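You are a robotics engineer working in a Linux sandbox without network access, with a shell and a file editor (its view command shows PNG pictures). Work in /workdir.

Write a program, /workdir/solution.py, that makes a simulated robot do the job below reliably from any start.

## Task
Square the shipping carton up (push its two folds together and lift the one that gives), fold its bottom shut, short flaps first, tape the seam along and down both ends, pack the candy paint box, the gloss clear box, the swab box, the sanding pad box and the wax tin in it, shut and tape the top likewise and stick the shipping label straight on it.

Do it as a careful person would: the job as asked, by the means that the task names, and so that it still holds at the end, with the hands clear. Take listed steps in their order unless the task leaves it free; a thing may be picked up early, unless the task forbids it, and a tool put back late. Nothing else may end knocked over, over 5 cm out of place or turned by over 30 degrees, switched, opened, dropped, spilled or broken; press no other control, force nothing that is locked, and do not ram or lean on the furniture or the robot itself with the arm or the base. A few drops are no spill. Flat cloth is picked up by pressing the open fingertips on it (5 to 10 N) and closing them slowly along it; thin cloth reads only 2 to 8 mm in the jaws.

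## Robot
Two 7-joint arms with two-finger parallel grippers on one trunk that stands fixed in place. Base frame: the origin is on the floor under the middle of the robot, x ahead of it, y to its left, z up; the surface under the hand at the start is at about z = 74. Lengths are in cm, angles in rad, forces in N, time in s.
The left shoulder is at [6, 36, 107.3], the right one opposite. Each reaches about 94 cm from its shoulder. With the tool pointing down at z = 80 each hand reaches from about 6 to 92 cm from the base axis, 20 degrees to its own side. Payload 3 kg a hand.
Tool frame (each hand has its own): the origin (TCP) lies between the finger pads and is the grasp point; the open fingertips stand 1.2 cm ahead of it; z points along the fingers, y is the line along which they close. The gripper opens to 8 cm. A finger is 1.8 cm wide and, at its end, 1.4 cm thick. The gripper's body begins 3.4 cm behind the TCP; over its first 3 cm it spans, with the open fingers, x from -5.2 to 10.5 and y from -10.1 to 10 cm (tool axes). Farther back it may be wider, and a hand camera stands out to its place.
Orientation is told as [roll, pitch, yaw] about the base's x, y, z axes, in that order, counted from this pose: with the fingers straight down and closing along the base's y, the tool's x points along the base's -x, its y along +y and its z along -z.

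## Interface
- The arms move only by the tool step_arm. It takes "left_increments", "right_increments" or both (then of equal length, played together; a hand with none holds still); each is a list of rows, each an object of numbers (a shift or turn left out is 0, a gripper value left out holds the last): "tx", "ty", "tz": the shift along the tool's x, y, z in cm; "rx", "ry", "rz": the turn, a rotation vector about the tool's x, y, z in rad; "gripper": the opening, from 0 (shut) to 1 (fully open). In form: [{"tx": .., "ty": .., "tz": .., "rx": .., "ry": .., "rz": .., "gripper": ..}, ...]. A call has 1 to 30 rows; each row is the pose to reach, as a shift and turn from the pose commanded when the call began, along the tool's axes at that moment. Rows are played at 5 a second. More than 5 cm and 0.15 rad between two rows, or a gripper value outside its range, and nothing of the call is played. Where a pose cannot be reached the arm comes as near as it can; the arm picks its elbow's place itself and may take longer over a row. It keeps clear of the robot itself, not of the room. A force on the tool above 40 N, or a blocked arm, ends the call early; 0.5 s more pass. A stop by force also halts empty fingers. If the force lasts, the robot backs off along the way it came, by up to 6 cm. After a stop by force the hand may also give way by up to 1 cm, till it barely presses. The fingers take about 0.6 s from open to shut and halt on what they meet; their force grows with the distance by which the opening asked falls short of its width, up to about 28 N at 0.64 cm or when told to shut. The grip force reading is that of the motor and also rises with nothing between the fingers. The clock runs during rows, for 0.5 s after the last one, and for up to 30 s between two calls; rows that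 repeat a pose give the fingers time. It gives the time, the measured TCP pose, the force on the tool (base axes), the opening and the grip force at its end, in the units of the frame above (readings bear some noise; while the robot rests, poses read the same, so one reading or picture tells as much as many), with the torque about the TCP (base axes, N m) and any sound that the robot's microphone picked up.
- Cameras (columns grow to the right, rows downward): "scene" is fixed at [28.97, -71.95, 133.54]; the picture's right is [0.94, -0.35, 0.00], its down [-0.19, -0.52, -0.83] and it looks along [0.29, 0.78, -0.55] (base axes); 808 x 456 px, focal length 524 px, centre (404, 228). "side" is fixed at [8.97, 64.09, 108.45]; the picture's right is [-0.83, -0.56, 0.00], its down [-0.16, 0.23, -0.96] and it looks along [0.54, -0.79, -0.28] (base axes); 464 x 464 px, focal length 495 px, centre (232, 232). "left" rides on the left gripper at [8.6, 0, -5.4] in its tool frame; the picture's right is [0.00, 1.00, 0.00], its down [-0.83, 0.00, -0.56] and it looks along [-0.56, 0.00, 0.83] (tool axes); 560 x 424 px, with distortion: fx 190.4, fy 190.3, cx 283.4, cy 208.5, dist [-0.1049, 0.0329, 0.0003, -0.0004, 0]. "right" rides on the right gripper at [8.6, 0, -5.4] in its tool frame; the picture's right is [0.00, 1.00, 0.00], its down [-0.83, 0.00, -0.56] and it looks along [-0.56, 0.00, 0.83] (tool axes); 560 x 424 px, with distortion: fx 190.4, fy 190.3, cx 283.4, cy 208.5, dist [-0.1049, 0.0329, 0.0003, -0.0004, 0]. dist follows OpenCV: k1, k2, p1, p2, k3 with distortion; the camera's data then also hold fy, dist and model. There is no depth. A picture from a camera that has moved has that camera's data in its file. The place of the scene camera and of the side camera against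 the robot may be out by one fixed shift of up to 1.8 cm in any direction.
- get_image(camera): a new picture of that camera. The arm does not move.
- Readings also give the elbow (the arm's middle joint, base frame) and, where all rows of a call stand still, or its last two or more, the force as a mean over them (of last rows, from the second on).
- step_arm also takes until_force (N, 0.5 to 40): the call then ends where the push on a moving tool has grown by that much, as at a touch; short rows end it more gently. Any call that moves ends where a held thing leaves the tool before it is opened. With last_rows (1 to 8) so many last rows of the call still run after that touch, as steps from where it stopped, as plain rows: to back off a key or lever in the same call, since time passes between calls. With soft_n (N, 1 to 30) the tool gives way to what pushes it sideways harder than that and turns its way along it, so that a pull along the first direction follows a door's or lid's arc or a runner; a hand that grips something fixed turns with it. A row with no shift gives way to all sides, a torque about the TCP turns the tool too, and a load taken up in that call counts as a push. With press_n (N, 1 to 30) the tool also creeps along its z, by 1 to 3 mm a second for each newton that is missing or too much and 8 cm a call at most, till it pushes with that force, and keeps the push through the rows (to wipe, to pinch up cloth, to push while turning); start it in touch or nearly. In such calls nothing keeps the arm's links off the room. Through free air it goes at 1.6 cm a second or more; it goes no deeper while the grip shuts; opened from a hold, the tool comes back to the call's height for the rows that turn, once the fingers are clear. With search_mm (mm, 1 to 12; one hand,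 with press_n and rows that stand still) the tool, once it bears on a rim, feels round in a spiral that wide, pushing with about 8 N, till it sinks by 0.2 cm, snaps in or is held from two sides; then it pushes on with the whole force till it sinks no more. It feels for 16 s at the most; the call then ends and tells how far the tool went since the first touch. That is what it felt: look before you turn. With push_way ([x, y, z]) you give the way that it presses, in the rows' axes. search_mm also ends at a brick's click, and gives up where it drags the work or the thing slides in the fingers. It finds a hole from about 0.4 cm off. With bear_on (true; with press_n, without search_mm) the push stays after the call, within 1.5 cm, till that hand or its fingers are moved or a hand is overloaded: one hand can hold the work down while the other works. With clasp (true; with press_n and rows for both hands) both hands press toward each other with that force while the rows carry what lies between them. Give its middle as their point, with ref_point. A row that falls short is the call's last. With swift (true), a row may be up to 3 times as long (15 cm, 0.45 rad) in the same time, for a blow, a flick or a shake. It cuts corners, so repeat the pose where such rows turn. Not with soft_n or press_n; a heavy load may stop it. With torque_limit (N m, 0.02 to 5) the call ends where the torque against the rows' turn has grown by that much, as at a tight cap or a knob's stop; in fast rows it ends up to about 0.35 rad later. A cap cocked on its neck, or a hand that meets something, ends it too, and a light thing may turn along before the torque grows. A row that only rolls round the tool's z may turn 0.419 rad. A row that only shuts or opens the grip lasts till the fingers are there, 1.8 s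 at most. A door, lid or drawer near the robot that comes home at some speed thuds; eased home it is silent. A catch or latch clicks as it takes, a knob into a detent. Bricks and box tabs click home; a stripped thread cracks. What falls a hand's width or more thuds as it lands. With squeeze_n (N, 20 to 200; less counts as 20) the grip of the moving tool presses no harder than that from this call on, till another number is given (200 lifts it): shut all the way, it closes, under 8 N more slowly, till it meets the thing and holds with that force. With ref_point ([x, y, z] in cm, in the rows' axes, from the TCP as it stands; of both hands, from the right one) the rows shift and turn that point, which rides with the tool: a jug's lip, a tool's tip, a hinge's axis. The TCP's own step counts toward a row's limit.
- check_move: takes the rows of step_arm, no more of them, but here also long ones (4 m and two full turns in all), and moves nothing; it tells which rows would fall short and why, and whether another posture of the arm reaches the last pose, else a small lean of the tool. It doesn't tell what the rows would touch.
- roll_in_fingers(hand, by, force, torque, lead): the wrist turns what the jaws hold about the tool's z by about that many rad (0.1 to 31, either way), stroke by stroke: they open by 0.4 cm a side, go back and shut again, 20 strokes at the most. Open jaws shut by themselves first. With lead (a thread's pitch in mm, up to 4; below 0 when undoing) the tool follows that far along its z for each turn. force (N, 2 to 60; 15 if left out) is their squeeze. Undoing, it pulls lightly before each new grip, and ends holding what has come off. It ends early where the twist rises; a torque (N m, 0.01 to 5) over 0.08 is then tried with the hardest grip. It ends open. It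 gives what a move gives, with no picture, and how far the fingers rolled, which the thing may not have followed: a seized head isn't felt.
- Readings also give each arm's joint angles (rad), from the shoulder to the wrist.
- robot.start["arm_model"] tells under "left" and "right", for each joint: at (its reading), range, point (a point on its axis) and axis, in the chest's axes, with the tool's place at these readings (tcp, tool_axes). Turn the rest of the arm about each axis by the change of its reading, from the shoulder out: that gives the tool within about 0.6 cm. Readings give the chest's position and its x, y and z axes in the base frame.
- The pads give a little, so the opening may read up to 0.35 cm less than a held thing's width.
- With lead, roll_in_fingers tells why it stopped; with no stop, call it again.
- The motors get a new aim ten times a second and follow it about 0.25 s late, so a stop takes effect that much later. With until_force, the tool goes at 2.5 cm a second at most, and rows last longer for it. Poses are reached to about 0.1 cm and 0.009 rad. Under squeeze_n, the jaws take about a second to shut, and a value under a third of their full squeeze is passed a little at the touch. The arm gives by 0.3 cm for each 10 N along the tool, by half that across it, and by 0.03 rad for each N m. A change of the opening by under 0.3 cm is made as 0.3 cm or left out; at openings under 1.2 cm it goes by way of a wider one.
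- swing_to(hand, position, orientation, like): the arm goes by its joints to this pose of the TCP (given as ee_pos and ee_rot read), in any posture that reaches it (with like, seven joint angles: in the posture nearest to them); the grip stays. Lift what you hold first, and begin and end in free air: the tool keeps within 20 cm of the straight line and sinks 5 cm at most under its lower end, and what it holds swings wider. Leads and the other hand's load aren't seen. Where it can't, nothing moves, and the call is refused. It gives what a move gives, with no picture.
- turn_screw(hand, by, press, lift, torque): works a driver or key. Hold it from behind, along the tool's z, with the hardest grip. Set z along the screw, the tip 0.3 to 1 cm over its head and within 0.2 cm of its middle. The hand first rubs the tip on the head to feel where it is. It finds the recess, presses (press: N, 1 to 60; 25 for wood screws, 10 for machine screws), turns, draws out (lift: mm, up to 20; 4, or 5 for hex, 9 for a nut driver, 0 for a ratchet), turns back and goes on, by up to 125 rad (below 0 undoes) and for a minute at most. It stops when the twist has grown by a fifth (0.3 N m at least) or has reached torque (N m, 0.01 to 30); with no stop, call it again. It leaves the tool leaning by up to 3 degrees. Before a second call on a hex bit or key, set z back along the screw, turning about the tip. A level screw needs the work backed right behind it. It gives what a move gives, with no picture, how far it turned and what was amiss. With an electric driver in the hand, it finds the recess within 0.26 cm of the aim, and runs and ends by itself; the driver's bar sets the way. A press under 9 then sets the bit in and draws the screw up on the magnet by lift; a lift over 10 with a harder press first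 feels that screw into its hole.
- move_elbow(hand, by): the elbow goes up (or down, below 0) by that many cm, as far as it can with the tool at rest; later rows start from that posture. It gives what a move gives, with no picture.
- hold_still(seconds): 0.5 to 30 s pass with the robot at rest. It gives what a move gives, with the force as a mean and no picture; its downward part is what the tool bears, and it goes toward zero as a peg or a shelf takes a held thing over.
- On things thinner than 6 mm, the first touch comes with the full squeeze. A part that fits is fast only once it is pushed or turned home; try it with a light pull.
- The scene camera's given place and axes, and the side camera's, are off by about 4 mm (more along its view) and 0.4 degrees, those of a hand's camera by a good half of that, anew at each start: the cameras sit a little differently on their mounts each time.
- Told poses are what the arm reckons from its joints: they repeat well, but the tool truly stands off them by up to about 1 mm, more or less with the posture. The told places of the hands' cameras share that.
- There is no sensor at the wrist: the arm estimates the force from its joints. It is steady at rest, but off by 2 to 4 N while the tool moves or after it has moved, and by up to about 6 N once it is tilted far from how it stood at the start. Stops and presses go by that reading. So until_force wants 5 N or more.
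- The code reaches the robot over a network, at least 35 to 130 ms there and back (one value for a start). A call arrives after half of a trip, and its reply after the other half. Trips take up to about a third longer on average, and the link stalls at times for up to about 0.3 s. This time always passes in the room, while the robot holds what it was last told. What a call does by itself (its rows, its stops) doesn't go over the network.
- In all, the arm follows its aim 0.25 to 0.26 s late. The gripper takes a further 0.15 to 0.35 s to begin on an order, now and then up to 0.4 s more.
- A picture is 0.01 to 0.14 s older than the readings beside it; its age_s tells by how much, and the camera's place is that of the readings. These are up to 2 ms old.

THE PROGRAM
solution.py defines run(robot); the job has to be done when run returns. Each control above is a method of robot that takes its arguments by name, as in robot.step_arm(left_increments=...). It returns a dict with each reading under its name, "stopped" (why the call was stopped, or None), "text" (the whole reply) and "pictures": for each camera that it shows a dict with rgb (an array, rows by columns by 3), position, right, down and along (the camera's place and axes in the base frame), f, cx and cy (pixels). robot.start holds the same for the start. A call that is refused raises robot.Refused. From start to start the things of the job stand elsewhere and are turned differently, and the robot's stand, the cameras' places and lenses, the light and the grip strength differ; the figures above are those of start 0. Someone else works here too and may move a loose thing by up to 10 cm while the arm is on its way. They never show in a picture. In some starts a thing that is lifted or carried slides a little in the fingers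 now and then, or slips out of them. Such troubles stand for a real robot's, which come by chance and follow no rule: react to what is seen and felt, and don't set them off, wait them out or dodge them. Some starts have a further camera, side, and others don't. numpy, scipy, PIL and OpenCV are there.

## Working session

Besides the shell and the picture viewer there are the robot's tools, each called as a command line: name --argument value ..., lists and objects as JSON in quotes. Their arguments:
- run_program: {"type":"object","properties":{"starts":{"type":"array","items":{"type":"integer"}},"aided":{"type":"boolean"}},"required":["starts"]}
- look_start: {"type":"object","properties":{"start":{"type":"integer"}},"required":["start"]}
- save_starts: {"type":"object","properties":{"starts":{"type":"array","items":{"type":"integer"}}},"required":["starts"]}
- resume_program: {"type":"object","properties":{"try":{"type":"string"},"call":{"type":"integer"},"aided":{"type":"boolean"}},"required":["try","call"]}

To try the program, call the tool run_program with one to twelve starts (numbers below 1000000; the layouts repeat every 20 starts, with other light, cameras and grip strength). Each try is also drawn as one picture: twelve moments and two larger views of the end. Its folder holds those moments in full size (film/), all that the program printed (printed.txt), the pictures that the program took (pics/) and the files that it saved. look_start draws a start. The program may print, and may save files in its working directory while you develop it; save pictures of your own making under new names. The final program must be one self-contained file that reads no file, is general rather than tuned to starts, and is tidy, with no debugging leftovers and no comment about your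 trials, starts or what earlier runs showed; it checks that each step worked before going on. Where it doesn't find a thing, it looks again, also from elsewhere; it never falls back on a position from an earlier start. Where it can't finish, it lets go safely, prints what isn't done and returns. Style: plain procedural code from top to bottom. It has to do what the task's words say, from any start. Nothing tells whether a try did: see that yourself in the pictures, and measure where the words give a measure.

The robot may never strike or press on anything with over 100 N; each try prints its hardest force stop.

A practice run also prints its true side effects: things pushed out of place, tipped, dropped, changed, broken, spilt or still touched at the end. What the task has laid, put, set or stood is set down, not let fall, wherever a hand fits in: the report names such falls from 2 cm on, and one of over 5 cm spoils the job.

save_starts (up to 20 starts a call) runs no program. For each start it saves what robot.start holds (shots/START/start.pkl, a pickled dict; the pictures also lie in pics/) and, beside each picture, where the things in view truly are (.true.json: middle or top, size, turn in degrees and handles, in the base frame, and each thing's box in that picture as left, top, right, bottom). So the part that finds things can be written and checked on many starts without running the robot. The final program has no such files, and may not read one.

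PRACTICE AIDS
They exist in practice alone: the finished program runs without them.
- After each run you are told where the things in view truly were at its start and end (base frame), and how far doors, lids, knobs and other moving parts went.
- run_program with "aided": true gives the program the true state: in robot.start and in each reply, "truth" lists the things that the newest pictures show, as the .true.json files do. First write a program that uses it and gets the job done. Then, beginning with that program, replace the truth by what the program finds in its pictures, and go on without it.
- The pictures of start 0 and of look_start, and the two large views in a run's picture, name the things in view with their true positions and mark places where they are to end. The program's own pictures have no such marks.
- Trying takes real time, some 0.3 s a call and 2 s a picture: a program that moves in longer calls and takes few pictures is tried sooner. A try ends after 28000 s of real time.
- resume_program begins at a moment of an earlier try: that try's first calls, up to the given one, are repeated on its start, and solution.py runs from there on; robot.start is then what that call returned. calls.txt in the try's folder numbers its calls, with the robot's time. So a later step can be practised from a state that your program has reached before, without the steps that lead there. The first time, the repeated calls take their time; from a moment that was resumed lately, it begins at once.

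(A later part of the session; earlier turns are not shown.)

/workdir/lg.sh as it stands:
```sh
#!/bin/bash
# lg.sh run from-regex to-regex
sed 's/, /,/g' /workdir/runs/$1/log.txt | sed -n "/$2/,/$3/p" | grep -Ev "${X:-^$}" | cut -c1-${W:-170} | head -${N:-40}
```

run_program --starts '[7,6,11,12,13,14,15,16]' --aided true

```text
start 7: the program ran to its end; ended at 1329 s after 634 calls; force stops 0; side effects: none; picture: runs/075_start7/film.png
truly, at the start (base frame, cm): shipping carton middle [47.8, -11.1, 74.2], turned -78.0 degrees; candy paint box middle [38.3, 24.1, 76.7], turned 3.0 degrees; shipping carton inside top [43.4, -12.0, 82.8], turned -78.0 degrees; gloss clear box middle [54.3, 25.0, 76.7], turned 3.0 degrees; swab box middle [37.4, 14.1, 75.9], turned 3.0 degrees; sanding pad box middle [48.7, 14.7, 76.3], turned 3.0 degrees; wax tin middle [59.0, 15.3, 76.1], turned -87.0 degrees; shipping label middle [68.6, -29.7, 81.5], turned -75.0 degrees; label feeder middle [71.1, -29.0, 77.7], turned -75.0 degrees; shipping carton back top flap middle [60.5, -25.7, 75.2], turned to 0.0 degrees (shut 90.0, open 0.0); shipping carton back wall middle [51.3, -27.7, 75.2], turned to 178.0 degrees (shut 90.0, open 0.0); shipping carton right wall middle [52.1, -31.1, 74.5], turned to 2.0 degrees (shut 90.0, open 0.0); red tape gun middle [50.7, -47.5, 76.9], turned -2.0 degrees; shipping carton back bottom flap middle [42.1, -29.6, 75.2], turned to 0.0 degrees (shut 90.0, open 0.0); shipping carton right bottom flap middle [43.3, -33.0, 74.5], turned to -0.0 degrees (shut 90.0, open 0.0); goods board middle [47.6, 19.1, 74.4], turned -87.0 degrees
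truly, at the end (base frame, cm): shipping carton middle [58.7, -6.0, 79.2], turned -92.0 degrees; candy paint box middle [53.3, -3.4, 76.5], turned -1.0 degrees; shipping carton inside top [50.1, -5.7, 74.8], turned -92.0 degrees; gloss clear box middle [47.6, -7.8, 76.4], turned -1.0 degrees; swab box middle [54.0, -5.7, 79.5], turned -2.0 degrees; sanding pad box middle [46.0, -6.2, 79.9], turned -1.0 degrees; wax tin middle [53.1, -5.6, 81.9], turned -8.0 degrees; shipping label middle [45.9, -7.9, 84.5], turned 0.0 degrees; shipping carton right top flap middle [49.7, -13.7, 83.9], turned to 89.9 degrees (shut 90.0, open 0.0); shipping carton left top flap middle [50.4, 2.0, 83.9], turned to 89.9 degrees (shut 90.0, open 0.0); shipping carton back top flap middle [45.7, -5.9, 84.3], turned to 90.1 degrees (shut 90.0, open 0.0); shipping carton front top flap middle [54.4, -5.8, 84.3], turned to 90.2 degrees (shut 90.0, open 0.0); shipping carton right wall middle [49.6, -18.0, 79.2], turned to 88.7 degrees (shut 90.0, open 0.0); shipping carton left wall middle [50.4, 6.3, 79.2], turned to 88.7 degrees (shut 90.0, open 0.0); shipping carton back wall middle [41.4, -5.7, 79.2], turned to 91.3 degrees (shut 90.0, open 0.0); shipping carton right bottom flap middle [49.7, -13.7, 74.5], turned to 89.7 degrees (shut 90.0, open 0.0)
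truly, parts that move: shipping carton back top flap turns from 90 (shut) to 0 (open) degrees: 0 at the start, 0 to 90.3 on the way, 90.1 at the end; shipping carton back wall turns from 90 (shut) to 0 (open) degrees: 178 at the start, 45.1 to 178 on the way, 91.3 at the end; shipping carton right wall turns from 90 (shut) to 0 (open) degrees: 2 at the start, 2 to 134.9 on the way, 88.7 at the end; shipping carton back bottom flap turns from 90 (shut) to 0 (open) degrees: 0 at the start, 0 to 90.3 on the way, 90 at the end; shipping carton right bottom flap turns from 90 (shut) to 0 (open) degrees: -0 at the start, -0 to 148.4 on the way, 89.7 at the end; shipping carton front top flap turns from 90 (shut) to 0 (open) degrees: 0 at the start, 0 to 90.3 on the way, 90.2 at the end; shipping carton left bottom flap turns from 90 (shut) to 0 (open) degrees: 0 at the start, 0 to 147.7 on the way, 89.7 at the end; shipping carton left wall turns from 90 (shut) to 0 (open) degrees: 2 at the start, 2 to 134.9 on the way, 88.7 at the end
The carton is packed, taped and labelled.

start 6: the program ran to its end; ended at 1341 s after 626 calls; force stops 0; side effects: none; picture: runs/075_start6/film.png
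truly, at the start (base frame, cm): shipping carton middle [46.6, -7.7, 74.2], turned -93.0 degrees; candy paint box middle [41.4, 23.6, 76.7], turned 3.0 degrees; shipping carton inside top [42.2, -7.5, 82.8], turned -93.0 degrees; gloss clear box middle [57.4, 24.4, 76.7], turned 3.0 degrees; swab box middle [40.4, 13.6, 75.9], turned 3.0 degrees; sanding pad box middle [51.7, 14.1, 76.3], turned 3.0 degrees; wax tin middle [62.1, 14.6, 76.1], turned -87.0 degrees; shipping label middle [68.8, -28.1, 81.5], turned -102.0 degrees; goods board middle [50.7, 18.5, 74.4], turned -87.0 degrees; label feeder middle [71.3, -28.6, 77.7], turned -102.0 degrees; shipping carton back top flap middle [55.2, -25.1, 75.2], turned to 0.0 degrees (shut 90.0, open 0.0); shipping carton right top flap middle [54.7, -28.6, 74.5], turned to -0.0 degrees (shut 90.0, open 0.0); shipping carton front top flap middle [56.0, -8.1, 74.2], turned to 0.0 degrees (shut 90.0, open 0.0); shipping carton left top flap middle [55.8, -4.6, 74.9], turned to 0.0 degrees (shut 90.0, open 0.0); carton leaflet middle [84.7, 4.0, 87.3], turned -78.0 degrees; shipping carton back wall middle [45.9, -24.7, 75.2], turned to 178.0 degrees (shut 90.0, open 0.0)
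truly, at the end (base frame, cm): shipping carton middle [58.7, -5.6, 79.2], turned -91.0 degrees; candy paint box middle [52.8, -3.3, 76.5], turned 0.0 degrees; shipping carton inside top [50.1, -5.4, 74.8], turned -91.0 degrees; gloss clear box middle [48.1, -7.7, 76.5], turned 0.0 degrees; swab box middle [53.9, -5.1, 79.5], turned -1.0 degrees; sanding pad box middle [46.2, -5.7, 79.9], turned -1.0 degrees; wax tin middle [53.2, -5.1, 81.9], turned -9.0 degrees; shipping label middle [46.1, -7.8, 84.5], turned 0.0 degrees; shipping carton right top flap middle [49.8, -13.5, 83.9], turned to 90.0 degrees (shut 90.0, open 0.0); shipping carton left top flap middle [50.4, 2.2, 83.7], turned to 92.7 degrees (shut 90.0, open 0.0); shipping carton back top flap middle [45.7, -5.8, 84.3], turned to 90.1 degrees (shut 90.0, open 0.0); shipping carton front top flap middle [54.4, -5.5, 84.3], turned to 90.2 degrees (shut 90.0, open 0.0); shipping carton right wall middle [49.8, -17.8, 79.2], turned to 88.3 degrees (shut 90.0, open 0.0); shipping carton left wall middle [50.3, 6.5, 79.2], turned to 88.3 degrees (shut 90.0, open 0.0); shipping carton back wall middle [41.4, -5.7, 79.3], turned to 91.7 degrees (shut 90.0, open 0.0); shipping carton left bottom flap middle [50.4, 2.2, 74.5], turned to 89.7 degrees (shut 90.0, open 0.0)
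truly, parts that move: shipping carton back top flap turns from 90 (shut) to 0 (open) degrees: 0 at the start, 0 to 90.3 on the way, 90.1 at the end; shipping carton right top flap turns from 90 (shut) to 0 (open) degrees: -0 at the start, -0.3 to 148.2 on the way, 90 at the end; shipping carton front top flap turns from 90 (shut) to 0 (open) degrees: 0 at the start, 0 to 90.3 on the way, 90.2 at the end; shipping carton left top flap turns from 90 (shut) to 0 (open) degrees: 0 at the start, 0 to 152.5 on the way, 92.7 at the end; shipping carton back wall turns from 90 (shut) to 0 (open) degrees: 178 at the start, 45 to 178 on the way, 91.7 at the end; shipping carton right wall turns from 90 (shut) to 0 (open) degrees: 2 at the start, 2 to 135 on the way, 88.3 at the end; shipping carton left bottom flap turns from 90 (shut) to 0 (open) degrees: 0 at the start, 0 to 153.8 on the way, 89.7 at the end; shipping carton front bottom flap turns from 90 (shut) to 0 (open) degrees: 0 at the start, 0 to 90.4 on the way, 90 at the end
The carton is packed, taped and labelled.

start 11: the program ran to its end; ended at 798 s after 372 calls; force stops 0; side effects: none; picture: runs/075_start11/film.png
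truly, at the start (base frame, cm): shipping carton middle [45.3, -7.9, 74.2], turned -100.0 degrees; candy paint box middle [39.6, 23.3, 76.7], turned 8.0 degrees; shipping carton inside top [40.9, -7.1, 82.8], turned -100.0 degrees; gloss clear box middle [55.4, 25.5, 76.7], turned 8.0 degrees; swab box middle [39.5, 13.1, 75.9], turned 8.0 degrees; sanding pad box middle [50.7, 14.7, 76.3], turned 8.0 degrees; wax tin middle [61.0, 16.2, 76.1], turned -82.0 degrees; shipping label middle [68.3, -27.9, 81.5], turned -104.0 degrees; shipping carton back top flap middle [51.4, -26.3, 75.2], turned to 0.0 degrees (shut 90.0, open 0.0); shipping carton back wall middle [42.2, -24.6, 75.2], turned to 178.0 degrees (shut 90.0, open 0.0); goods board middle [49.3, 19.1, 74.4], turned -82.0 degrees; shipping carton front top flap middle [54.5, -9.6, 74.2], turned to 0.0 degrees (shut 90.0, open 0.0); shipping carton left top flap middle [54.8, -6.1, 74.9], turned to 0.0 degrees (shut 90.0, open 0.0); shipping carton left wall middle [45.9, -4.5, 74.9], turned to 2.0 degrees (shut 90.0, open 0.0); label feeder middle [70.9, -28.5, 77.7], turned -104.0 degrees; shipping carton back bottom flap middle [33.0, -22.9, 75.2], turned to 0.0 degrees (shut 90.0, open 0.0)
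truly, at the end (base frame, cm): shipping carton middle [59.7, -8.3, 79.2], turned -81.0 degrees; candy paint box middle [43.6, 19.5, 76.7], turned 6.0 degrees; shipping carton inside top [51.1, -9.7, 74.8], turned -81.0 degrees; gloss clear box middle [55.4, 25.5, 76.7], turned 8.0 degrees; swab box middle [39.6, 13.3, 75.9], turned 8.0 degrees; sanding pad box middle [50.7, 14.7, 76.3], turned 8.0 degrees; wax tin middle [61.0, 16.2, 76.1], turned -82.0 degrees; shipping label middle [68.3, -27.9, 81.5], turned -104.0 degrees; shipping carton right top flap middle [53.2, -22.0, 88.2], turned to -0.0 degrees (shut 90.0, open 0.0); red tape gun middle [49.7, -45.1, 76.9], turned 3.0 degrees; shipping carton right wall middle [53.1, -22.0, 79.2], turned to 88.7 degrees (shut 90.0, open 0.0); goods board middle [49.3, 19.1, 74.4], turned -82.0 degrees; shipping carton back top flap middle [42.7, -11.5, 88.6], turned to 1.4 degrees (shut 90.0, open 0.0); shipping carton left top flap middle [49.2, 2.1, 88.2], turned to 0.0 degrees (shut 90.0, open 0.0); label feeder middle [70.9, -28.5, 77.7], turned -104.0 degrees; shipping carton right bottom flap middle [52.4, -17.7, 74.6], turned to 89.9 degrees (shut 90.0, open 0.0)
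truly, parts that move: shipping carton back top flap turns from 90 (shut) to 0 (open) degrees: 0 at the start, -0.4 to 1.5 on the way, 1.4 at the end; shipping carton back wall turns from 90 (shut) to 0 (open) degrees: 178 at the start, 45 to 178 on the way, 91.3 at the end; shipping carton front top flap turns from 90 (shut) to 0 (open) degrees: 0 at the start, 0 to 2.3 on the way, 0.6 at the end; shipping carton left top flap turns from 90 (shut) to 0 (open) degrees: 0 at the start, 0 to 0 on the way, 0 at the end; shipping carton left wall turns from 90 (shut) to 0 (open) degrees: 2 at the start, 2 to 135 on the way, 88.7 at the end; shipping carton back bottom flap turns from 90 (shut) to 0 (open) degrees: 0 at the start, 0 to 90.3 on the way, 90.2 at the end; shipping carton left bottom flap turns from 90 (shut) to 0 (open) degrees: 0 at the start, 0 to 149.7 on the way, 89.9 at the end; shipping carton front bottom flap turns from 90 (shut) to 0 (open) degrees: 0 at the start, 0 to 90.3 on the way, 90.2 at the end
Trouble while trying to pack the candy paint box: a move ended early: stopped in row 5 (left hand): the force on the tool changed by as much as was asked; the commanded pose now lies on the row's line, as far along as the tool got
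Trouble while trying to pack the candy paint box: a move ended early: stopped in row 5 (left hand): the force on the tool changed by as much as was asked; the commanded pose now lies on the row's line, as far along as the tool got
Trouble while trying to pack the candy paint box: a move ended early: stopped in row 5 (left hand): the force on the tool changed by as much as was asked; the commanded pose now lies on the row's line, as far along as the tool got
Trouble while trying to pack the candy paint box: a move ended early: stopped in row 5 (left hand): the force on the tool changed by as much as was asked; the commanded pose now lies on the row's line, as far along as the tool got
Trouble while trying to pack the candy paint box: a move ended early: stopped in row 5 (left hand): the force on the tool changed by as much as was asked; the commanded pose now lies on the row's line, as far along as the tool got
Trouble while trying to pack the candy paint box: a move ended early: stopped in row 5 (left hand): the force on the tool changed by as much as was asked; the commanded pose now lies on the row's line, as far along as the tool got
Not done: pack the candy paint box; pack the gloss clear box; pack the swab box; pack the sanding pad box; pack the wax tin; fold the top shut; tape the top; stick the label on.

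start 12: the program ran to its end; ended at 1338 s after 616 calls; force stops 0; side effects: none; picture: runs/075_start12/film.png
truly, at the start (base frame, cm): shipping carton middle [46.5, -9.3, 74.2], turned -91.0 degrees; candy paint box middle [39.0, 25.2, 76.7], turned 2.0 degrees; shipping carton inside top [42.1, -9.2, 82.8], turned -91.0 degrees; gloss clear box middle [55.0, 25.7, 76.7], turned 2.0 degrees; swab box middle [37.8, 15.2, 75.9], turned 2.0 degrees; sanding pad box middle [49.1, 15.5, 76.3], turned 2.0 degrees; wax tin middle [59.5, 15.8, 76.1], turned -88.0 degrees; shipping label middle [68.6, -28.7, 81.5], turned -83.0 degrees; goods board middle [48.2, 20.0, 74.4], turned -88.0 degrees; shipping carton back top flap middle [55.7, -26.4, 75.2], turned to 0.0 degrees (shut 90.0, open 0.0); shipping carton back wall middle [46.3, -26.3, 75.2], turned to 178.0 degrees (shut 90.0, open 0.0); label feeder middle [71.2, -28.3, 77.7], turned -83.0 degrees; shipping carton right wall middle [46.2, -29.8, 74.5], turned to 2.0 degrees (shut 90.0, open 0.0); shipping carton front top flap middle [55.9, -9.4, 74.2], turned to 0.0 degrees (shut 90.0, open 0.0); red tape gun middle [50.1, -45.5, 76.9], turned 4.0 degrees; shipping carton back bottom flap middle [36.9, -26.2, 75.2], turned to 0.0 degrees (shut 90.0, open 0.0)
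truly, at the end (base frame, cm): shipping carton middle [58.8, -5.6, 79.2], turned -91.0 degrees; candy paint box middle [52.9, -3.2, 76.5], turned 0.0 degrees; shipping carton inside top [50.1, -5.4, 74.8], turned -91.0 degrees; gloss clear box middle [48.0, -7.6, 76.4], turned 0.0 degrees; swab box middle [53.8, -5.4, 79.5], turned 0.0 degrees; sanding pad box middle [46.0, -5.9, 79.9], turned -1.0 degrees; wax tin middle [53.0, -5.3, 81.9], turned -9.0 degrees; shipping label middle [45.9, -7.8, 84.5], turned 0.0 degrees; shipping carton right top flap middle [49.9, -13.5, 83.9], turned to 90.4 degrees (shut 90.0, open 0.0); shipping carton left top flap middle [50.3, 2.2, 83.9], turned to 89.9 degrees (shut 90.0, open 0.0); shipping carton back top flap middle [45.7, -5.7, 84.3], turned to 90.1 degrees (shut 90.0, open 0.0); shipping carton front top flap middle [54.5, -5.5, 84.3], turned to 90.2 degrees (shut 90.0, open 0.0); shipping carton right wall middle [49.9, -17.8, 79.2], turned to 88.7 degrees (shut 90.0, open 0.0); shipping carton left wall middle [50.3, 6.6, 79.2], turned to 88.7 degrees (shut 90.0, open 0.0); shipping carton back wall middle [41.4, -5.7, 79.2], turned to 91.3 degrees (shut 90.0, open 0.0); shipping carton right bottom flap middle [49.9, -13.5, 74.5], turned to 89.7 degrees (shut 90.0, open 0.0)
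truly, parts that move: shipping carton back top flap turns from 90 (shut) to 0 (open) degrees: 0 at the start, 0 to 90.3 on the way, 90.1 at the end; shipping carton back wall turns from 90 (shut) to 0 (open) degrees: 178 at the start, 45 to 178 on the way, 91.3 at the end; shipping carton right wall turns from 90 (shut) to 0 (open) degrees: 2 at the start, 2 to 135 on the way, 88.7 at the end; shipping carton front top flap turns from 90 (shut) to 0 (open) degrees: 0 at the start, -0.4 to 90.3 on the way, 90.2 at the end; shipping carton back bottom flap turns from 90 (shut) to 0 (open) degrees: 0 at the start, 0 to 90.3 on the way, 90 at the end; shipping carton left top flap turns from 90 (shut) to 0 (open) degrees: 0 at the start, 0 to 146.6 on the way, 89.9 at the end; shipping carton right bottom flap turns from 90 (shut) to 0 (open) degrees: -0 at the start, -0 to 145.7 on the way, 89.7 at the end; shipping carton left bottom flap turns from 90 (shut) to 0 (open) degrees: 0 at the start, 0 to 150.1 on the way, 89.7 at the end
The carton is packed, taped and labelled.

start 13: the program ran to its end; ended at 1599 s after 766 calls; force stops 0; side effects: none; picture: runs/075_start13/film.png
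truly, at the start (base frame, cm): shipping carton middle [48.1, -6.5, 74.2], turned -90.0 degrees; candy paint box middle [40.6, 25.0, 76.7], turned 0.0 degrees; shipping carton inside top [43.6, -6.5, 82.8], turned -90.0 degrees; gloss clear box middle [56.6, 25.0, 76.7], turned 0.0 degrees; swab box middle [39.1, 15.0, 75.9], turned 0.0 degrees; sanding pad box middle [50.4, 15.0, 76.3], turned 0.0 degrees; wax tin middle [60.8, 15.0, 76.1], turned -90.0 degrees; shipping label middle [69.0, -28.0, 81.5], turned -90.0 degrees; shipping carton back wall middle [48.1, -23.5, 75.2], turned to 178.0 degrees (shut 90.0, open 0.0); shipping carton back top flap middle [57.5, -23.5, 75.2], turned to 0.0 degrees (shut 90.0, open 0.0); shipping carton front top flap middle [57.5, -6.5, 74.2], turned to 0.0 degrees (shut 90.0, open 0.0); shipping carton left wall middle [48.1, -3.0, 74.9], turned to 2.0 degrees (shut 90.0, open 0.0); shipping carton left top flap middle [57.1, -3.0, 74.9], turned to 0.0 degrees (shut 90.0, open 0.0); shipping carton back bottom flap middle [38.7, -23.5, 75.2], turned to 0.0 degrees (shut 90.0, open 0.0); shipping carton front bottom flap middle [38.7, -6.5, 74.2], turned to 0.0 degrees (shut 90.0, open 0.0); shipping carton left bottom flap middle [39.1, -3.0, 74.9], turned to 0.0 degrees (shut 90.0, open 0.0)
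truly, at the end (base frame, cm): shipping carton middle [58.9, -5.7, 79.2], turned -91.0 degrees; candy paint box middle [53.3, -3.4, 76.5], turned 0.0 degrees; shipping carton inside top [50.3, -5.6, 74.8], turned -91.0 degrees; gloss clear box middle [47.6, -7.8, 76.4], turned 0.0 degrees; swab box middle [54.3, -5.4, 79.5], turned -1.0 degrees; sanding pad box middle [45.9, -5.9, 79.9], turned -1.0 degrees; wax tin middle [53.1, -5.4, 81.9], turned -11.0 degrees; shipping label middle [46.2, -7.9, 84.5], turned 0.0 degrees; shipping carton right top flap middle [50.1, -13.6, 83.9], turned to 90.2 degrees (shut 90.0, open 0.0); shipping carton left top flap middle [50.4, 2.1, 83.9], turned to 89.9 degrees (shut 90.0, open 0.0); shipping carton back top flap middle [45.9, -5.8, 84.3], turned to 90.1 degrees (shut 90.0, open 0.0); shipping carton front top flap middle [54.6, -5.6, 84.3], turned to 90.2 degrees (shut 90.0, open 0.0); shipping carton right wall middle [50.1, -17.9, 79.2], turned to 89.1 degrees (shut 90.0, open 0.0); shipping carton left wall middle [50.3, 6.5, 79.2], turned to 89.1 degrees (shut 90.0, open 0.0); shipping carton back wall middle [41.6, -5.8, 79.2], turned to 90.9 degrees (shut 90.0, open 0.0); shipping carton right bottom flap middle [50.1, -13.6, 74.5], turned to 89.7 degrees (shut 90.0, open 0.0)
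truly, parts that move: shipping carton back wall turns from 90 (shut) to 0 (open) degrees: 178 at the start, 45 to 178 on the way, 90.9 at the end; shipping carton back top flap turns from 90 (shut) to 0 (open) degrees: 0 at the start, -0.2 to 90.3 on the way, 90.1 at the end; shipping carton front top flap turns from 90 (shut) to 0 (open) degrees: 0 at the start, -0.1 to 90.3 on the way, 90.2 at the end; shipping carton left wall turns from 90 (shut) to 0 (open) degrees: 2 at the start, 2 to 135 on the way, 89.1 at the end; shipping carton left top flap turns from 90 (shut) to 0 (open) degrees: 0 at the start, 0 to 146 on the way, 89.9 at the end; shipping carton back bottom flap turns from 90 (shut) to 0 (open) degrees: 0 at the start, 0 to 90.3 on the way, 90 at the end; shipping carton front bottom flap turns from 90 (shut) to 0 (open) degrees: 0 at the start, 0 to 90.3 on the way, 90 at the end; shipping carton left bottom flap turns from 90 (shut) to 0 (open) degrees: 0 at the start, 0 to 147.4 on the way, 89.7 at the end
Trouble while trying to square the carton up: a move ended early: out of reach
Trouble while trying to pack the gloss clear box: a move ended early: stopped in row 1 (left hand): the held thing left the tool; the commanded pose is now the measured one
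Trouble while trying to tape the top: the tape does not cover the seam and both ends
The carton is packed, taped and labelled.

start 14: the program ran to its end; ended at 1323 s after 624 calls; force stops 0; side effects: none; picture: runs/075_start14/film.png
truly, at the start (base frame, cm): shipping carton middle [48.1, -6.5, 74.2], turned -90.0 degrees; candy paint box middle [40.6, 25.0, 76.7], turned 0.0 degrees; shipping carton inside top [43.6, -6.5, 82.8], turned -90.0 degrees; gloss clear box middle [56.6, 25.0, 76.7], turned 0.0 degrees; swab box middle [39.1, 15.0, 75.9], turned 0.0 degrees; sanding pad box middle [50.4, 15.0, 76.3], turned 0.0 degrees; wax tin middle [60.8, 15.0, 76.1], turned -90.0 degrees; shipping label middle [69.0, -28.0, 81.5], turned -90.0 degrees; label feeder middle [71.6, -28.0, 77.7], turned -90.0 degrees; shipping carton back top flap middle [57.5, -23.5, 75.2], turned to 0.0 degrees (shut 90.0, open 0.0); shipping carton right top flap middle [57.1, -27.0, 74.5], turned to -0.0 degrees (shut 90.0, open 0.0); goods board middle [49.6, 19.5, 74.4], turned -90.0 degrees; shipping carton back wall middle [48.1, -23.5, 75.2], turned to 178.0 degrees (shut 90.0, open 0.0); shipping carton right wall middle [48.1, -27.0, 74.5], turned to 2.0 degrees (shut 90.0, open 0.0); shipping carton front top flap middle [57.5, -6.5, 74.2], turned to 0.0 degrees (shut 90.0, open 0.0); shipping carton left top flap middle [57.1, -3.0, 74.9], turned to 0.0 degrees (shut 90.0, open 0.0)
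truly, at the end (base frame, cm): shipping carton middle [58.6, -5.3, 79.2], turned -90.0 degrees; candy paint box middle [52.5, -3.0, 76.5], turned 1.0 degrees; shipping carton inside top [49.9, -5.3, 74.8], turned -90.0 degrees; gloss clear box middle [47.9, -7.5, 76.4], turned 1.0 degrees; swab box middle [53.6, -5.2, 79.5], turned 1.0 degrees; sanding pad box middle [45.8, -5.4, 79.9], turned -1.0 degrees; wax tin middle [52.6, -5.1, 81.9], turned -9.0 degrees; shipping label middle [45.4, -8.0, 84.5], turned 1.0 degrees; shipping carton right top flap middle [49.8, -13.4, 83.9], turned to 89.9 degrees (shut 90.0, open 0.0); shipping carton left top flap middle [50.0, 2.4, 83.9], turned to 89.9 degrees (shut 90.0, open 0.0); shipping carton back top flap middle [45.5, -5.7, 84.3], turned to 90.1 degrees (shut 90.0, open 0.0); shipping carton front top flap middle [54.2, -5.3, 84.3], turned to 90.2 degrees (shut 90.0, open 0.0); shipping carton left wall middle [49.9, 6.7, 79.2], turned to 88.6 degrees (shut 90.0, open 0.0); shipping carton right wall middle [49.8, -17.7, 79.2], turned to 88.6 degrees (shut 90.0, open 0.0); shipping carton back wall middle [41.2, -5.7, 79.2], turned to 91.4 degrees (shut 90.0, open 0.0); shipping carton left bottom flap middle [50.0, 2.4, 74.5], turned to 89.7 degrees (shut 90.0, open 0.0)
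truly, parts that move: shipping carton back top flap turns from 90 (shut) to 0 (open) degrees: 0 at the start, -0.6 to 90.3 on the way, 90.1 at the end; shipping carton right top flap turns from 90 (shut) to 0 (open) degrees: -0 at the start, -0.1 to 145.8 on the way, 89.9 at the end; shipping carton back wall turns from 90 (shut) to 0 (open) degrees: 178 at the start, 45 to 178 on the way, 91.4 at the end; shipping carton right wall turns from 90 (shut) to 0 (open) degrees: 2 at the start, 2 to 135 on the way, 88.6 at the end; shipping carton front top flap turns from 90 (shut) to 0 (open) degrees: 0 at the start, 0 to 90.3 on the way, 90.2 at the end; shipping carton left top flap turns from 90 (shut) to 0 (open) degrees: 0 at the start, 0 to 146.9 on the way, 89.9 at the end; shipping carton back bottom flap turns from 90 (shut) to 0 (open) degrees: 0 at the start, 0 to 90.4 on the way, 90 at the end; shipping carton right bottom flap turns from 90 (shut) to 0 (open) degrees: -0 at the start, -0 to 148.5 on the way, 89.7 at the end
The tape gun slipped out of the fingers: a swing ended early: stopped (right hand): the held thing left the tool; the commanded pose is now the measured one
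The carton is packed, taped and labelled.

start 15: the program ran to its end; ended at 1304 s after 620 calls; force stops 0; side effects: none; picture: runs/075_start15/film.png
truly, at the start (base frame, cm): shipping carton middle [48.1, -6.5, 74.2], turned -90.0 degrees; candy paint box middle [40.6, 25.0, 76.7], turned 0.0 degrees; shipping carton inside top [43.6, -6.5, 82.8], turned -90.0 degrees; gloss clear box middle [56.6, 25.0, 76.7], turned 0.0 degrees; swab box middle [39.1, 15.0, 75.9], turned 0.0 degrees; sanding pad box middle [50.4, 15.0, 76.3], turned 0.0 degrees; wax tin middle [60.8, 15.0, 76.1], turned -90.0 degrees; shipping label middle [69.0, -28.0, 81.5], turned -90.0 degrees; shipping carton back top flap middle [57.5, -23.5, 75.2], turned to 0.0 degrees (shut 90.0, open 0.0); shipping carton right top flap middle [57.1, -27.0, 74.5], turned to -0.0 degrees (shut 90.0, open 0.0); shipping carton back wall middle [48.1, -23.5, 75.2], turned to 178.0 degrees (shut 90.0, open 0.0); shipping carton right wall middle [48.1, -27.0, 74.5], turned to 2.0 degrees (shut 90.0, open 0.0); label feeder middle [71.6, -28.0, 77.7], turned -90.0 degrees; shipping carton back bottom flap middle [38.7, -23.5, 75.2], turned to 0.0 degrees (shut 90.0, open 0.0); red tape gun middle [50.6, -46.0, 76.9], turned 5.0 degrees; shipping carton right bottom flap middle [39.1, -27.0, 74.5], turned to -0.0 degrees (shut 90.0, open 0.0)
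truly, at the end (base frame, cm): shipping carton middle [58.9, -5.6, 79.2], turned -91.0 degrees; candy paint box middle [53.3, -3.3, 76.5], turned 0.0 degrees; shipping carton inside top [50.2, -5.5, 74.8], turned -91.0 degrees; gloss clear box middle [47.5, -7.7, 76.4], turned 0.0 degrees; swab box middle [54.3, -5.2, 79.5], turned -1.0 degrees; sanding pad box middle [45.8, -5.9, 79.9], turned -1.0 degrees; wax tin middle [53.2, -5.4, 81.9], turned -11.0 degrees; shipping label middle [46.3, -8.0, 84.5], turned 0.0 degrees; shipping carton right top flap middle [50.0, -13.5, 83.9], turned to 89.9 degrees (shut 90.0, open 0.0); shipping carton left top flap middle [50.4, 2.2, 83.9], turned to 90.7 degrees (shut 90.0, open 0.0); shipping carton back top flap middle [45.8, -5.8, 84.3], turned to 90.1 degrees (shut 90.0, open 0.0); shipping carton front top flap middle [54.6, -5.6, 84.3], turned to 90.2 degrees (shut 90.0, open 0.0); shipping carton right wall middle [50.0, -17.9, 79.2], turned to 88.9 degrees (shut 90.0, open 0.0); shipping carton left wall middle [50.3, 6.5, 79.2], turned to 88.9 degrees (shut 90.0, open 0.0); shipping carton back wall middle [41.5, -5.7, 79.2], turned to 91.1 degrees (shut 90.0, open 0.0); shipping carton right bottom flap middle [50.0, -13.5, 74.5], turned to 89.7 degrees (shut 90.0, open 0.0)
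truly, parts that move: shipping carton back top flap turns from 90 (shut) to 0 (open) degrees: 0 at the start, -0.4 to 90.3 on the way, 90.1 at the end; shipping carton right top flap turns from 90 (shut) to 0 (open) degrees: -0 at the start, -0.2 to 145.8 on the way, 89.9 at the end; shipping carton back wall turns from 90 (shut) to 0 (open) degrees: 178 at the start, 45 to 178 on the way, 91.1 at the end; shipping carton right wall turns from 90 (shut) to 0 (open) degrees: 2 at the start, 2 to 135 on the way, 88.9 at the end; shipping carton back bottom flap turns from 90 (shut) to 0 (open) degrees: 0 at the start, 0 to 90.3 on the way, 90 at the end; shipping carton right bottom flap turns from 90 (shut) to 0 (open) degrees: -0 at the start, -0 to 147.9 on the way, 89.7 at the end; shipping carton left bottom flap turns from 90 (shut) to 0 (open) degrees: 0 at the start, 0 to 147.1 on the way, 89.7 at the end; shipping carton front bottom flap turns from 90 (shut) to 0 (open) degrees: 0 at the start, 0 to 90.3 on the way, 90 at the end
The carton is packed, taped and labelled.

start 16: the program ran to its end; ended at 1304 s after 621 calls; force stops 0; side effects: none; picture: runs/075_start16/film.png
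truly, at the start (base frame, cm): shipping carton middle [48.1, -6.5, 74.2], turned -90.0 degrees; candy paint box middle [40.6, 25.0, 76.7], turned 0.0 degrees; shipping carton inside top [43.6, -6.5, 82.8], turned -90.0 degrees; gloss clear box middle [56.6, 25.0, 76.7], turned 0.0 degrees; swab box middle [39.1, 15.0, 75.9], turned 0.0 degrees; sanding pad box middle [50.4, 15.0, 76.3], turned 0.0 degrees; wax tin middle [60.8, 15.0, 76.1], turned -90.0 degrees; shipping label middle [69.0, -28.0, 81.5], turned -90.0 degrees; goods board middle [49.6, 19.5, 74.4], turned -90.0 degrees; shipping carton back wall middle [48.1, -23.5, 75.2], turned to 178.0 degrees (shut 90.0, open 0.0); shipping carton right wall middle [48.1, -27.0, 74.5], turned to 2.0 degrees (shut 90.0, open 0.0); shipping carton back bottom flap middle [38.7, -23.5, 75.2], turned to 0.0 degrees (shut 90.0, open 0.0); shipping carton back top flap middle [57.5, -23.5, 75.2], turned to 0.0 degrees (shut 90.0, open 0.0); shipping carton right bottom flap middle [39.1, -27.0, 74.5], turned to -0.0 degrees (shut 90.0, open 0.0); shipping carton right top flap middle [57.1, -27.0, 74.5], turned to -0.0 degrees (shut 90.0, open 0.0); shipping carton front bottom flap middle [38.7, -6.5, 74.2], turned to 0.0 degrees (shut 90.0, open 0.0)
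truly, at the end (base frame, cm): shipping carton middle [58.8, -5.5, 79.2], turned -91.0 degrees; candy paint box middle [53.2, -3.2, 76.5], turned 0.0 degrees; shipping carton inside top [50.1, -5.3, 74.8], turned -91.0 degrees; gloss clear box middle [47.7, -7.5, 76.4], turned 0.0 degrees; swab box middle [54.1, -5.2, 79.5], turned -1.0 degrees; sanding pad box middle [46.0, -5.8, 79.9], turned -1.0 degrees; wax tin middle [53.0, -5.3, 81.9], turned -11.0 degrees; shipping label middle [46.1, -8.1, 84.5], turned 0.0 degrees; shipping carton right top flap middle [49.9, -13.4, 83.9], turned to 90.0 degrees (shut 90.0, open 0.0); shipping carton left top flap middle [50.4, 2.3, 83.9], turned to 89.9 degrees (shut 90.0, open 0.0); shipping carton back top flap middle [45.8, -5.7, 84.3], turned to 90.1 degrees (shut 90.0, open 0.0); shipping carton front top flap middle [54.5, -5.4, 84.3], turned to 90.2 degrees (shut 90.0, open 0.0); shipping carton right wall middle [49.9, -17.7, 79.2], turned to 88.4 degrees (shut 90.0, open 0.0); shipping carton left wall middle [50.4, 6.7, 79.2], turned to 88.4 degrees (shut 90.0, open 0.0); shipping carton back wall middle [41.4, -5.6, 79.2], turned to 91.6 degrees (shut 90.0, open 0.0); shipping carton right bottom flap middle [49.9, -13.4, 74.5], turned to 89.7 degrees (shut 90.0, open 0.0)
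truly, parts that move: shipping carton back wall turns from 90 (shut) to 0 (open) degrees: 178 at the start, 45 to 178 on the way, 91.6 at the end; shipping carton right wall turns from 90 (shut) to 0 (open) degrees: 2 at the start, 2 to 135 on the way, 88.4 at the end; shipping carton back bottom flap turns from 90 (shut) to 0 (open) degrees: 0 at the start, 0 to 90.3 on the way, 90 at the end; shipping carton back top flap turns from 90 (shut) to 0 (open) degrees: 0 at the start, 0 to 90.3 on the way, 90.1 at the end; shipping carton right bottom flap turns from 90 (shut) to 0 (open) degrees: -0 at the start, -0 to 146.5 on the way, 89.7 at the end; shipping carton right top flap turns from 90 (shut) to 0 (open) degrees: -0 at the start, -0.5 to 148.2 on the way, 90 at the end; shipping carton front bottom flap turns from 90 (shut) to 0 (open) degrees: 0 at the start, 0 to 90.3 on the way, 90 at the end; shipping carton left wall turns from 90 (shut) to 0 (open) degrees: 2 at the start, 2 to 135 on the way, 88.4 at the end
The carton is packed, taped and labelled.
```

```bash
cd /workdir; ./sum.py 8; for d in runs/075*; do grep "carton (90, 0)" $d/log.txt | grep -o "l[BT]=[89][0-9] .*" | grep -o "[lr][BT]=[89][0-9]" | tr '\n' ' '; echo; done
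```

```text
== 075_start11
[pack candy paint box 591.0] !! stopped in row 5 (left hand): touch
  EXC follow < move < pack < attempt changed by as much as was asked; the commanded pose now lies on the row's line,as far along as the tool got")
[pack candy paint box 635.6] !! stopped in row 5 (left hand): touch
  EXC follow < move < pack < attempt changed by as much as was asked; the commanded pose now lies on the row's line,as far along as the tool got")
[pack candy paint box 669.5] !! stopped in row 5 (left hand): touch
  EXC follow < move < pack < attempt changed by as much as was asked; the commanded pose now lies on the row's line,as far along as the tool got")
[pack candy paint box 702.4] !! stopped in row 5 (left hand): touch
  EXC follow < move < pack < attempt changed by as much as was asked; the commanded pose now lies on the row's line,as far along as the tool got")
[pack candy paint box 735.7] !! stopped in row 5 (left hand): touch
  EXC follow < move < pack < attempt changed by as much as was asked; the commanded pose now lies on the row's line,as far along as the tool got")
[pack candy paint box 767.6] !! stopped in row 5 (left hand): touch
  EXC follow < move < pack < attempt changed by as much as was asked; the commanded pose now lies on the row's line,as far along as the tool got")
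  ## end 798.3
  > Not done: pack the candy paint box; pack the gloss clear box; pack the swab box; pack the sanding pa
== 075_start12
[pack sanding pad box 756.9] !! stopped in row 8 (left hand): touch
  set [-0.01,-0.14,2.18] L[-1.4,-0.2,1.6] R[1.1,-2.4,-0.9]
[tape top 974.8] !! stopped in row 13 (right hand): the held thing left the tool
[stick label on 1165.2] label end [-4.1,-2.2,0.0] yaw 0.1 tilt 0 z [84.5,84.5]
  ## end 1329.7
  > The carton is packed, taped and labelled.
== 075_start13
[square carton up 0.0] !! refused left 0.8 [0.4,-0.2,0.4,2.12,0.07,1.21,-0.16]
  !! None ['left hand out of reach,approached as far as the arm can: row 1 (row 1: the arm would meet the other arm; short by 0.6 cm and 0.017 rad)']
  EXC follow < move < swing < travel Trouble('a move ended early: out of reach')
[pack gloss clear box 663.7] !! stopped in row 1 (left hand): the held thing left the tool
  EXC follow < move < pack < attempt arly: stopped in row 1 (left hand): the held thing left the tool; the commanded pose is now the measured one')
[pack wax tin 865.5] match grey [0.2,-0.5,0.0] 0.71
[tape top 1036.0] tape shows [0.19,0.21,0.21,0.21,0.23,0.25,-0.01,0.31,0.2] [0.29,0.33,0.39,0.48,0.57,0.63,-0.01,-0.01,0.37]
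  EXC tape_seam < attempt Trouble('the tape does not cover the seam and both ends')
[stick label on 1427.2] label end [-3.9,-2.1,0.0] yaw -0.2 tilt 0 z [84.5,84.5]
  ## end 1591.5
  > The carton is packed, taped and labelled.
== 075_start14
[fold bottom shut 188.7] hover [-0.19,0.75,-1.18] 0.3
  v24 the carton (90,50) [50.5,-10.0,13.7] q .25 .28 .28 .37 .37 err [0.0,-0.2,2.3] [88.7] bB=48 fB=49 lB=95 lT=0 rB=90
[tape bottom 320.2] hover [0.22,-1.03,-0.59] 0.57
  v36 the carton (90,90) [50.8,-10.4,14.6] q .26 .31 .32 .36 .40 err [-0.1,-0.2,2.3] [88.6] bB=90 fB=90 lB=95 lT=0 rB=92
  tape shows [0.12,0.14,0.16,0.18,0.19,0.21,0.21,0.36,0.1] [0.13,0.16,0.24,0.38,0.5,0.6,0.68,0.69,0.2]
[turn carton over 506.5] v38 the carton standing [50.8,-10.4,14.5] q .31 .31 err [-0.1,-0.2,2.2] [88.6] bB=90 fB=90 lB=95 lT=0 rB=92
[pack sanding pad box 729.3] !! stopped in row 7 (left hand): touch
  set [0.12,-0.07,2.06] L[-1.6,-0.1,1.1] R[-1.6,0.5,2.3]
[fold top shut 823.1] v78 the carton (90,0) [51.0,-10.1,12.0] q .28 .35 .27 .24 .30 err [-0.1,0.0,2.3] [88.7] bT=0 fT=0 lT=89 rB=90 rT=87
  v82 the carton (90,0) [51.1,-10.1,12.1] q .28 .35 .26 .24 .30 err [-0.1,0.0,2.4] [88.7] bT=0 fT=0 lT=89 rB=90 rT=89
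  v84 the carton (90,90) [51.0,-10.2,12.5] q .18 .20 .23 .33 .33 err [0.0,-0.1,2.3] [88.6] bT=48 fT=47 lT=89 rB=90 rT=89
[tape top 943.8] v86 the carton (90,90) [51.1,-10.2,12.1] q .18 .20 .23 .32 .32 err [0.1,-0.1,2.0] [88.6] bT=48 fT=47 lT=89 rB=90 rT=89
  v94 the tape gun ('hub up',120) [68.0,-66.7,-40.2] q .21 .32 .55 .07 .15 .16 .20 .16 .32 err [-0.3,0.8,60.8]
  !! stopped in row 13 (right hand): touch
  v98 the carton (90,90) [51.1,-10.4,12.6] q .18 .22 .23 .29 .35 err [0.0,-0.1,2.4] [88.6] bT=90 fT=90 lT=90 rB=90 rT=90
  heard thud
[stick label on 1153.9] v104 the carton (90,90) [49.8,-5.5,2.0] q .18 .21 .22 .28 .34 err [-0.0,0.0,2.5] [88.6] bT=90 fT=90 lB=90 lT=90 rT=90
  label end [-3.9,-2.6,0.0] yaw 1.2 tilt 0 z [84.5,84.6]
  ## end 1315.6
  > The carton is packed, taped and labelled.
== 075_start15
[stick label on 1140.2] in fingers [5.47,0.66,-0.52] 0.57
  label end [-3.7,-2.3,0.0] yaw -0.3 tilt 0 z [84.5,84.5]
  ## end 1296.8
  > The carton is packed, taped and labelled.
== 075_start16
[tape bottom 325.7] hub [-0.69,0.38] 0.59 2.2 [-0.6,0.1,-0.1]
[stick label on 1136.9] label end [-3.9,-2.5,0.0] yaw 0.1 tilt 0 z [84.5,84.5]
  ## end 1297.8
  > The carton is packed, taped and labelled.
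== 075_start6
[tape bottom 334.9] hover [-0.09,-1.03,0.12] 0.57
[turn carton over 530.0] v38 the carton standing [51.5,-10.3,13.1] q .31 .27 err [-0.0,-0.2,0.1] [88.3] bB=90 fB=90 lB=94 lT=0 rB=91
[fold top shut 856.7] v75 the carton (0,0) [50.8,-9.9,9.1] q .32 .31 .22 .22 .24 err [-0.2,0.1,-0.4] [88.3] bT=1 fT=1 lT=0 rB=90 rT=-0
[stick label on 1172.0] label end [-3.9,-2.2,0.0] yaw -0.2 tilt 0 z [84.5,84.6]
  ## end 1332.2
  > The carton is packed, taped and labelled.
== 075_start7
[stick label on 1166.7] label end [-4.1,-2.1,0.0] yaw 0.1 tilt 0 z [84.5,84.5]
  ## end 1321.0
  > The carton is packed, taped and labelled.
lB=85 rB=91 lB=91 rB=91 
lB=87 rB=88 lB=92 rB=89 lT=88 rB=90 rT=87 lB=90 lT=89 rT=91 
lB=85 rB=91 lB=90 rB=91 lT=88 rB=90 rT=87 lB=90 lT=89 rT=91 
lB=87 rB=90 lB=95 rB=90 lT=89 rB=90 rT=87 lT=89 rB=90 rT=89 
lB=88 rB=87 lB=90 rB=90 lT=88 rB=90 rT=88 lT=91 rB=90 rT=89 
lB=91 rB=85 lB=91 rB=89 lB=90 lT=87 rT=88 lB=90 lT=89 rT=90 
lB=87 rB=91 lB=94 rB=91 lT=88 rB=90 rT=90 lT=93 rB=90 rT=90 
lB=88 rB=89 lB=90 rB=90 lT=86 rB=90 rT=89 lT=89 rB=90 rT=90 
```

```bash
cd /workdir; W=150 N=9 ./lg.sh 075_start11 "## pack the candy" "EXC"; W=120 N=18 X='hover|^ v' ./lg.sh 075_start13 "## tape the top" "EXC"; ls runs/075_start11/*packcandy* | head -6 | xargs -n1 basename | tr '\n' ' '; grep -n -B1 "tape shows.*-0.01" runs/075_start13/log.txt | cut -c1-40
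```

```text
## pack the candy paint box 591.0 call  
 v44 the carton (0,0) [50.9,-10.1,9.5] q .45 .41 .27 .29 .33 err [-0.2,-0.1,0.3] [88.7] bT=1 fT=1 lT=0 rB=90 rT=-0
 v45 dy paint box good [39.5,23.1,8.0] q .77 err [-0.1,-0.2,0.0]
 v46 dy paint box near [41.8,21.0,7.1] q .89 err [-0.8,0.5,1.1]
 v47 dy paint box near [43.6,19.4,6.1] q .91 err [-0.0,-0.1,0.1]
 v48 dy paint box near [43.5,19.4,6.1] q .91 err [-0.1,-0.1,0.1]
!! stopped in row 5 (left hand): the force on the tool changed by as much as was asked; the commanded pose now lies on the row's line,as far along as 
EXC follow:raise Trouble('a move ended early: ' + (stop or 'o < move:return follow([{hand: pose}],**options) < pack:move('left',taking(place),step=1.5
## pack the candy paint box 635.6 call  
## tape the top 1036.0 call  
held L[0.3,-1.4,20.1] R[0.9,-0.4,0.6]
hub [-0.12,0.16] 1.0 2.21 [-0.1,0.0,0.1]
hub [0.25,-0.03] 0.98 2.21 [-0.3,0.0,-0.2]
hub [0.03,0.34] 0.89 2.21 [-0.2,0.0,-0.1]
 roll [0.1,-12.0,-0.8] 10.1 [-0.0,-4.0,-4.0]  [-0.3,0.6,-0.1] q2:0.24
 roll [-0.0,-2.6,1.2] 7.8 [2.0,-0.0,5.0]  [0.1,0.0,-0.0] q4:0.30
 roll [0.1,0.9,1.2] 7.8 [-0.0,-2.0,13.0]  [-0.0,0.1,-0.0] q4:0.36
 roll [0.0,4.1,1.2] 7.8 [-1.0,-0.0,7.0]  [0.0,0.0,0.0] q7:0.44
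 roll [0.1,7.7,1.1] 7.8 [2.0,-1.0,0.0]  [-0.0,0.1,-0.0] q7:0.52
 roll [0.0,11.3,1.1] 7.8 [-1.0,1.0,-1.0]  [-0.0,0.1,0.0] q7:0.68
 roll [-0.1,13.0,-4.8] 9.1 [-0.0,7.0,-3.0] snap,snap, [0.1,-0.2,-0.0] q2:0.71
 roll [0.0,13.6,-4.7] 8.7 [1.0,4.0,-3.0] snap [-0.0,-0.1,0.0] q7:0.47
hub [-0.12,0.66] 0.99 2.21 [-0.0,0.0,0.1]
tape shows [0.19,0.21,0.21,0.21,0.23,0.25,-0.01,0.31,0.2] [0.29,0.33,0.39,0.48,0.57,0.63,-0.01,-0.01,0.37]
EXC tape_seam:raise Trouble('the tape does not cover the seam an < attempt:step(*arguments) Trouble('the tape does not c
## tape the top 1239.8 call  
held L[-4.6,0.2,18.3] R[-0.2,-1.4,0.9]
v043_packcandy_left.pkl v044_packcandy_right.pkl v045_packcandy_left.pkl v046_packcandy_left.pkl v047_packcandy_left.pkl v048_packcandy_left.pkl 150- v101 the carton (90, 90) [50.6,-10.
151:tape shows [0.19, 0.21, 0.21, 0.21, 
```

```bash
cd /workdir; ls; wc -l fin/*.py parts/am.py solution.py; cat mk2.sh
```

```text
__pycache__
calls.sh
crop.sh
fin
fin_063
fin_070
fin_old
kin.py
last.sh
lg.sh
logs.sh
mk.sh
mk2.sh
mont.py
parts
pics
pk.py
py
runs
shots
show.sh
solution.py
start0
sum.py
tmp
vis.py
    75 fin/a_head.py
   237 fin/b_move.py
   192 fin/c_look.py
    81 fin/c_seek.py
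   244 fin/d_square.py
    82 fin/dev.py
    65 fin/e_flaps.py
   325 fin/f_tape.py
    77 fin/g_pack.py
    99 fin/h_label.py
    43 fin/i_run.py
    23 fin/t1.py
    10 fin/t2.py
    12 fin/tc.py
     1 parts/am.py
  1521 solution.py
  3087 total
#!/bin/bash
# dev build: fin parts + dev helpers + test main
cd /workdir; cat fin/[a-y]_*.py parts/am.py fin/dev.py $(for f in "$@"; do echo fin/$f.py; done) > solution.py; python3 -m py_compile solution.py
```

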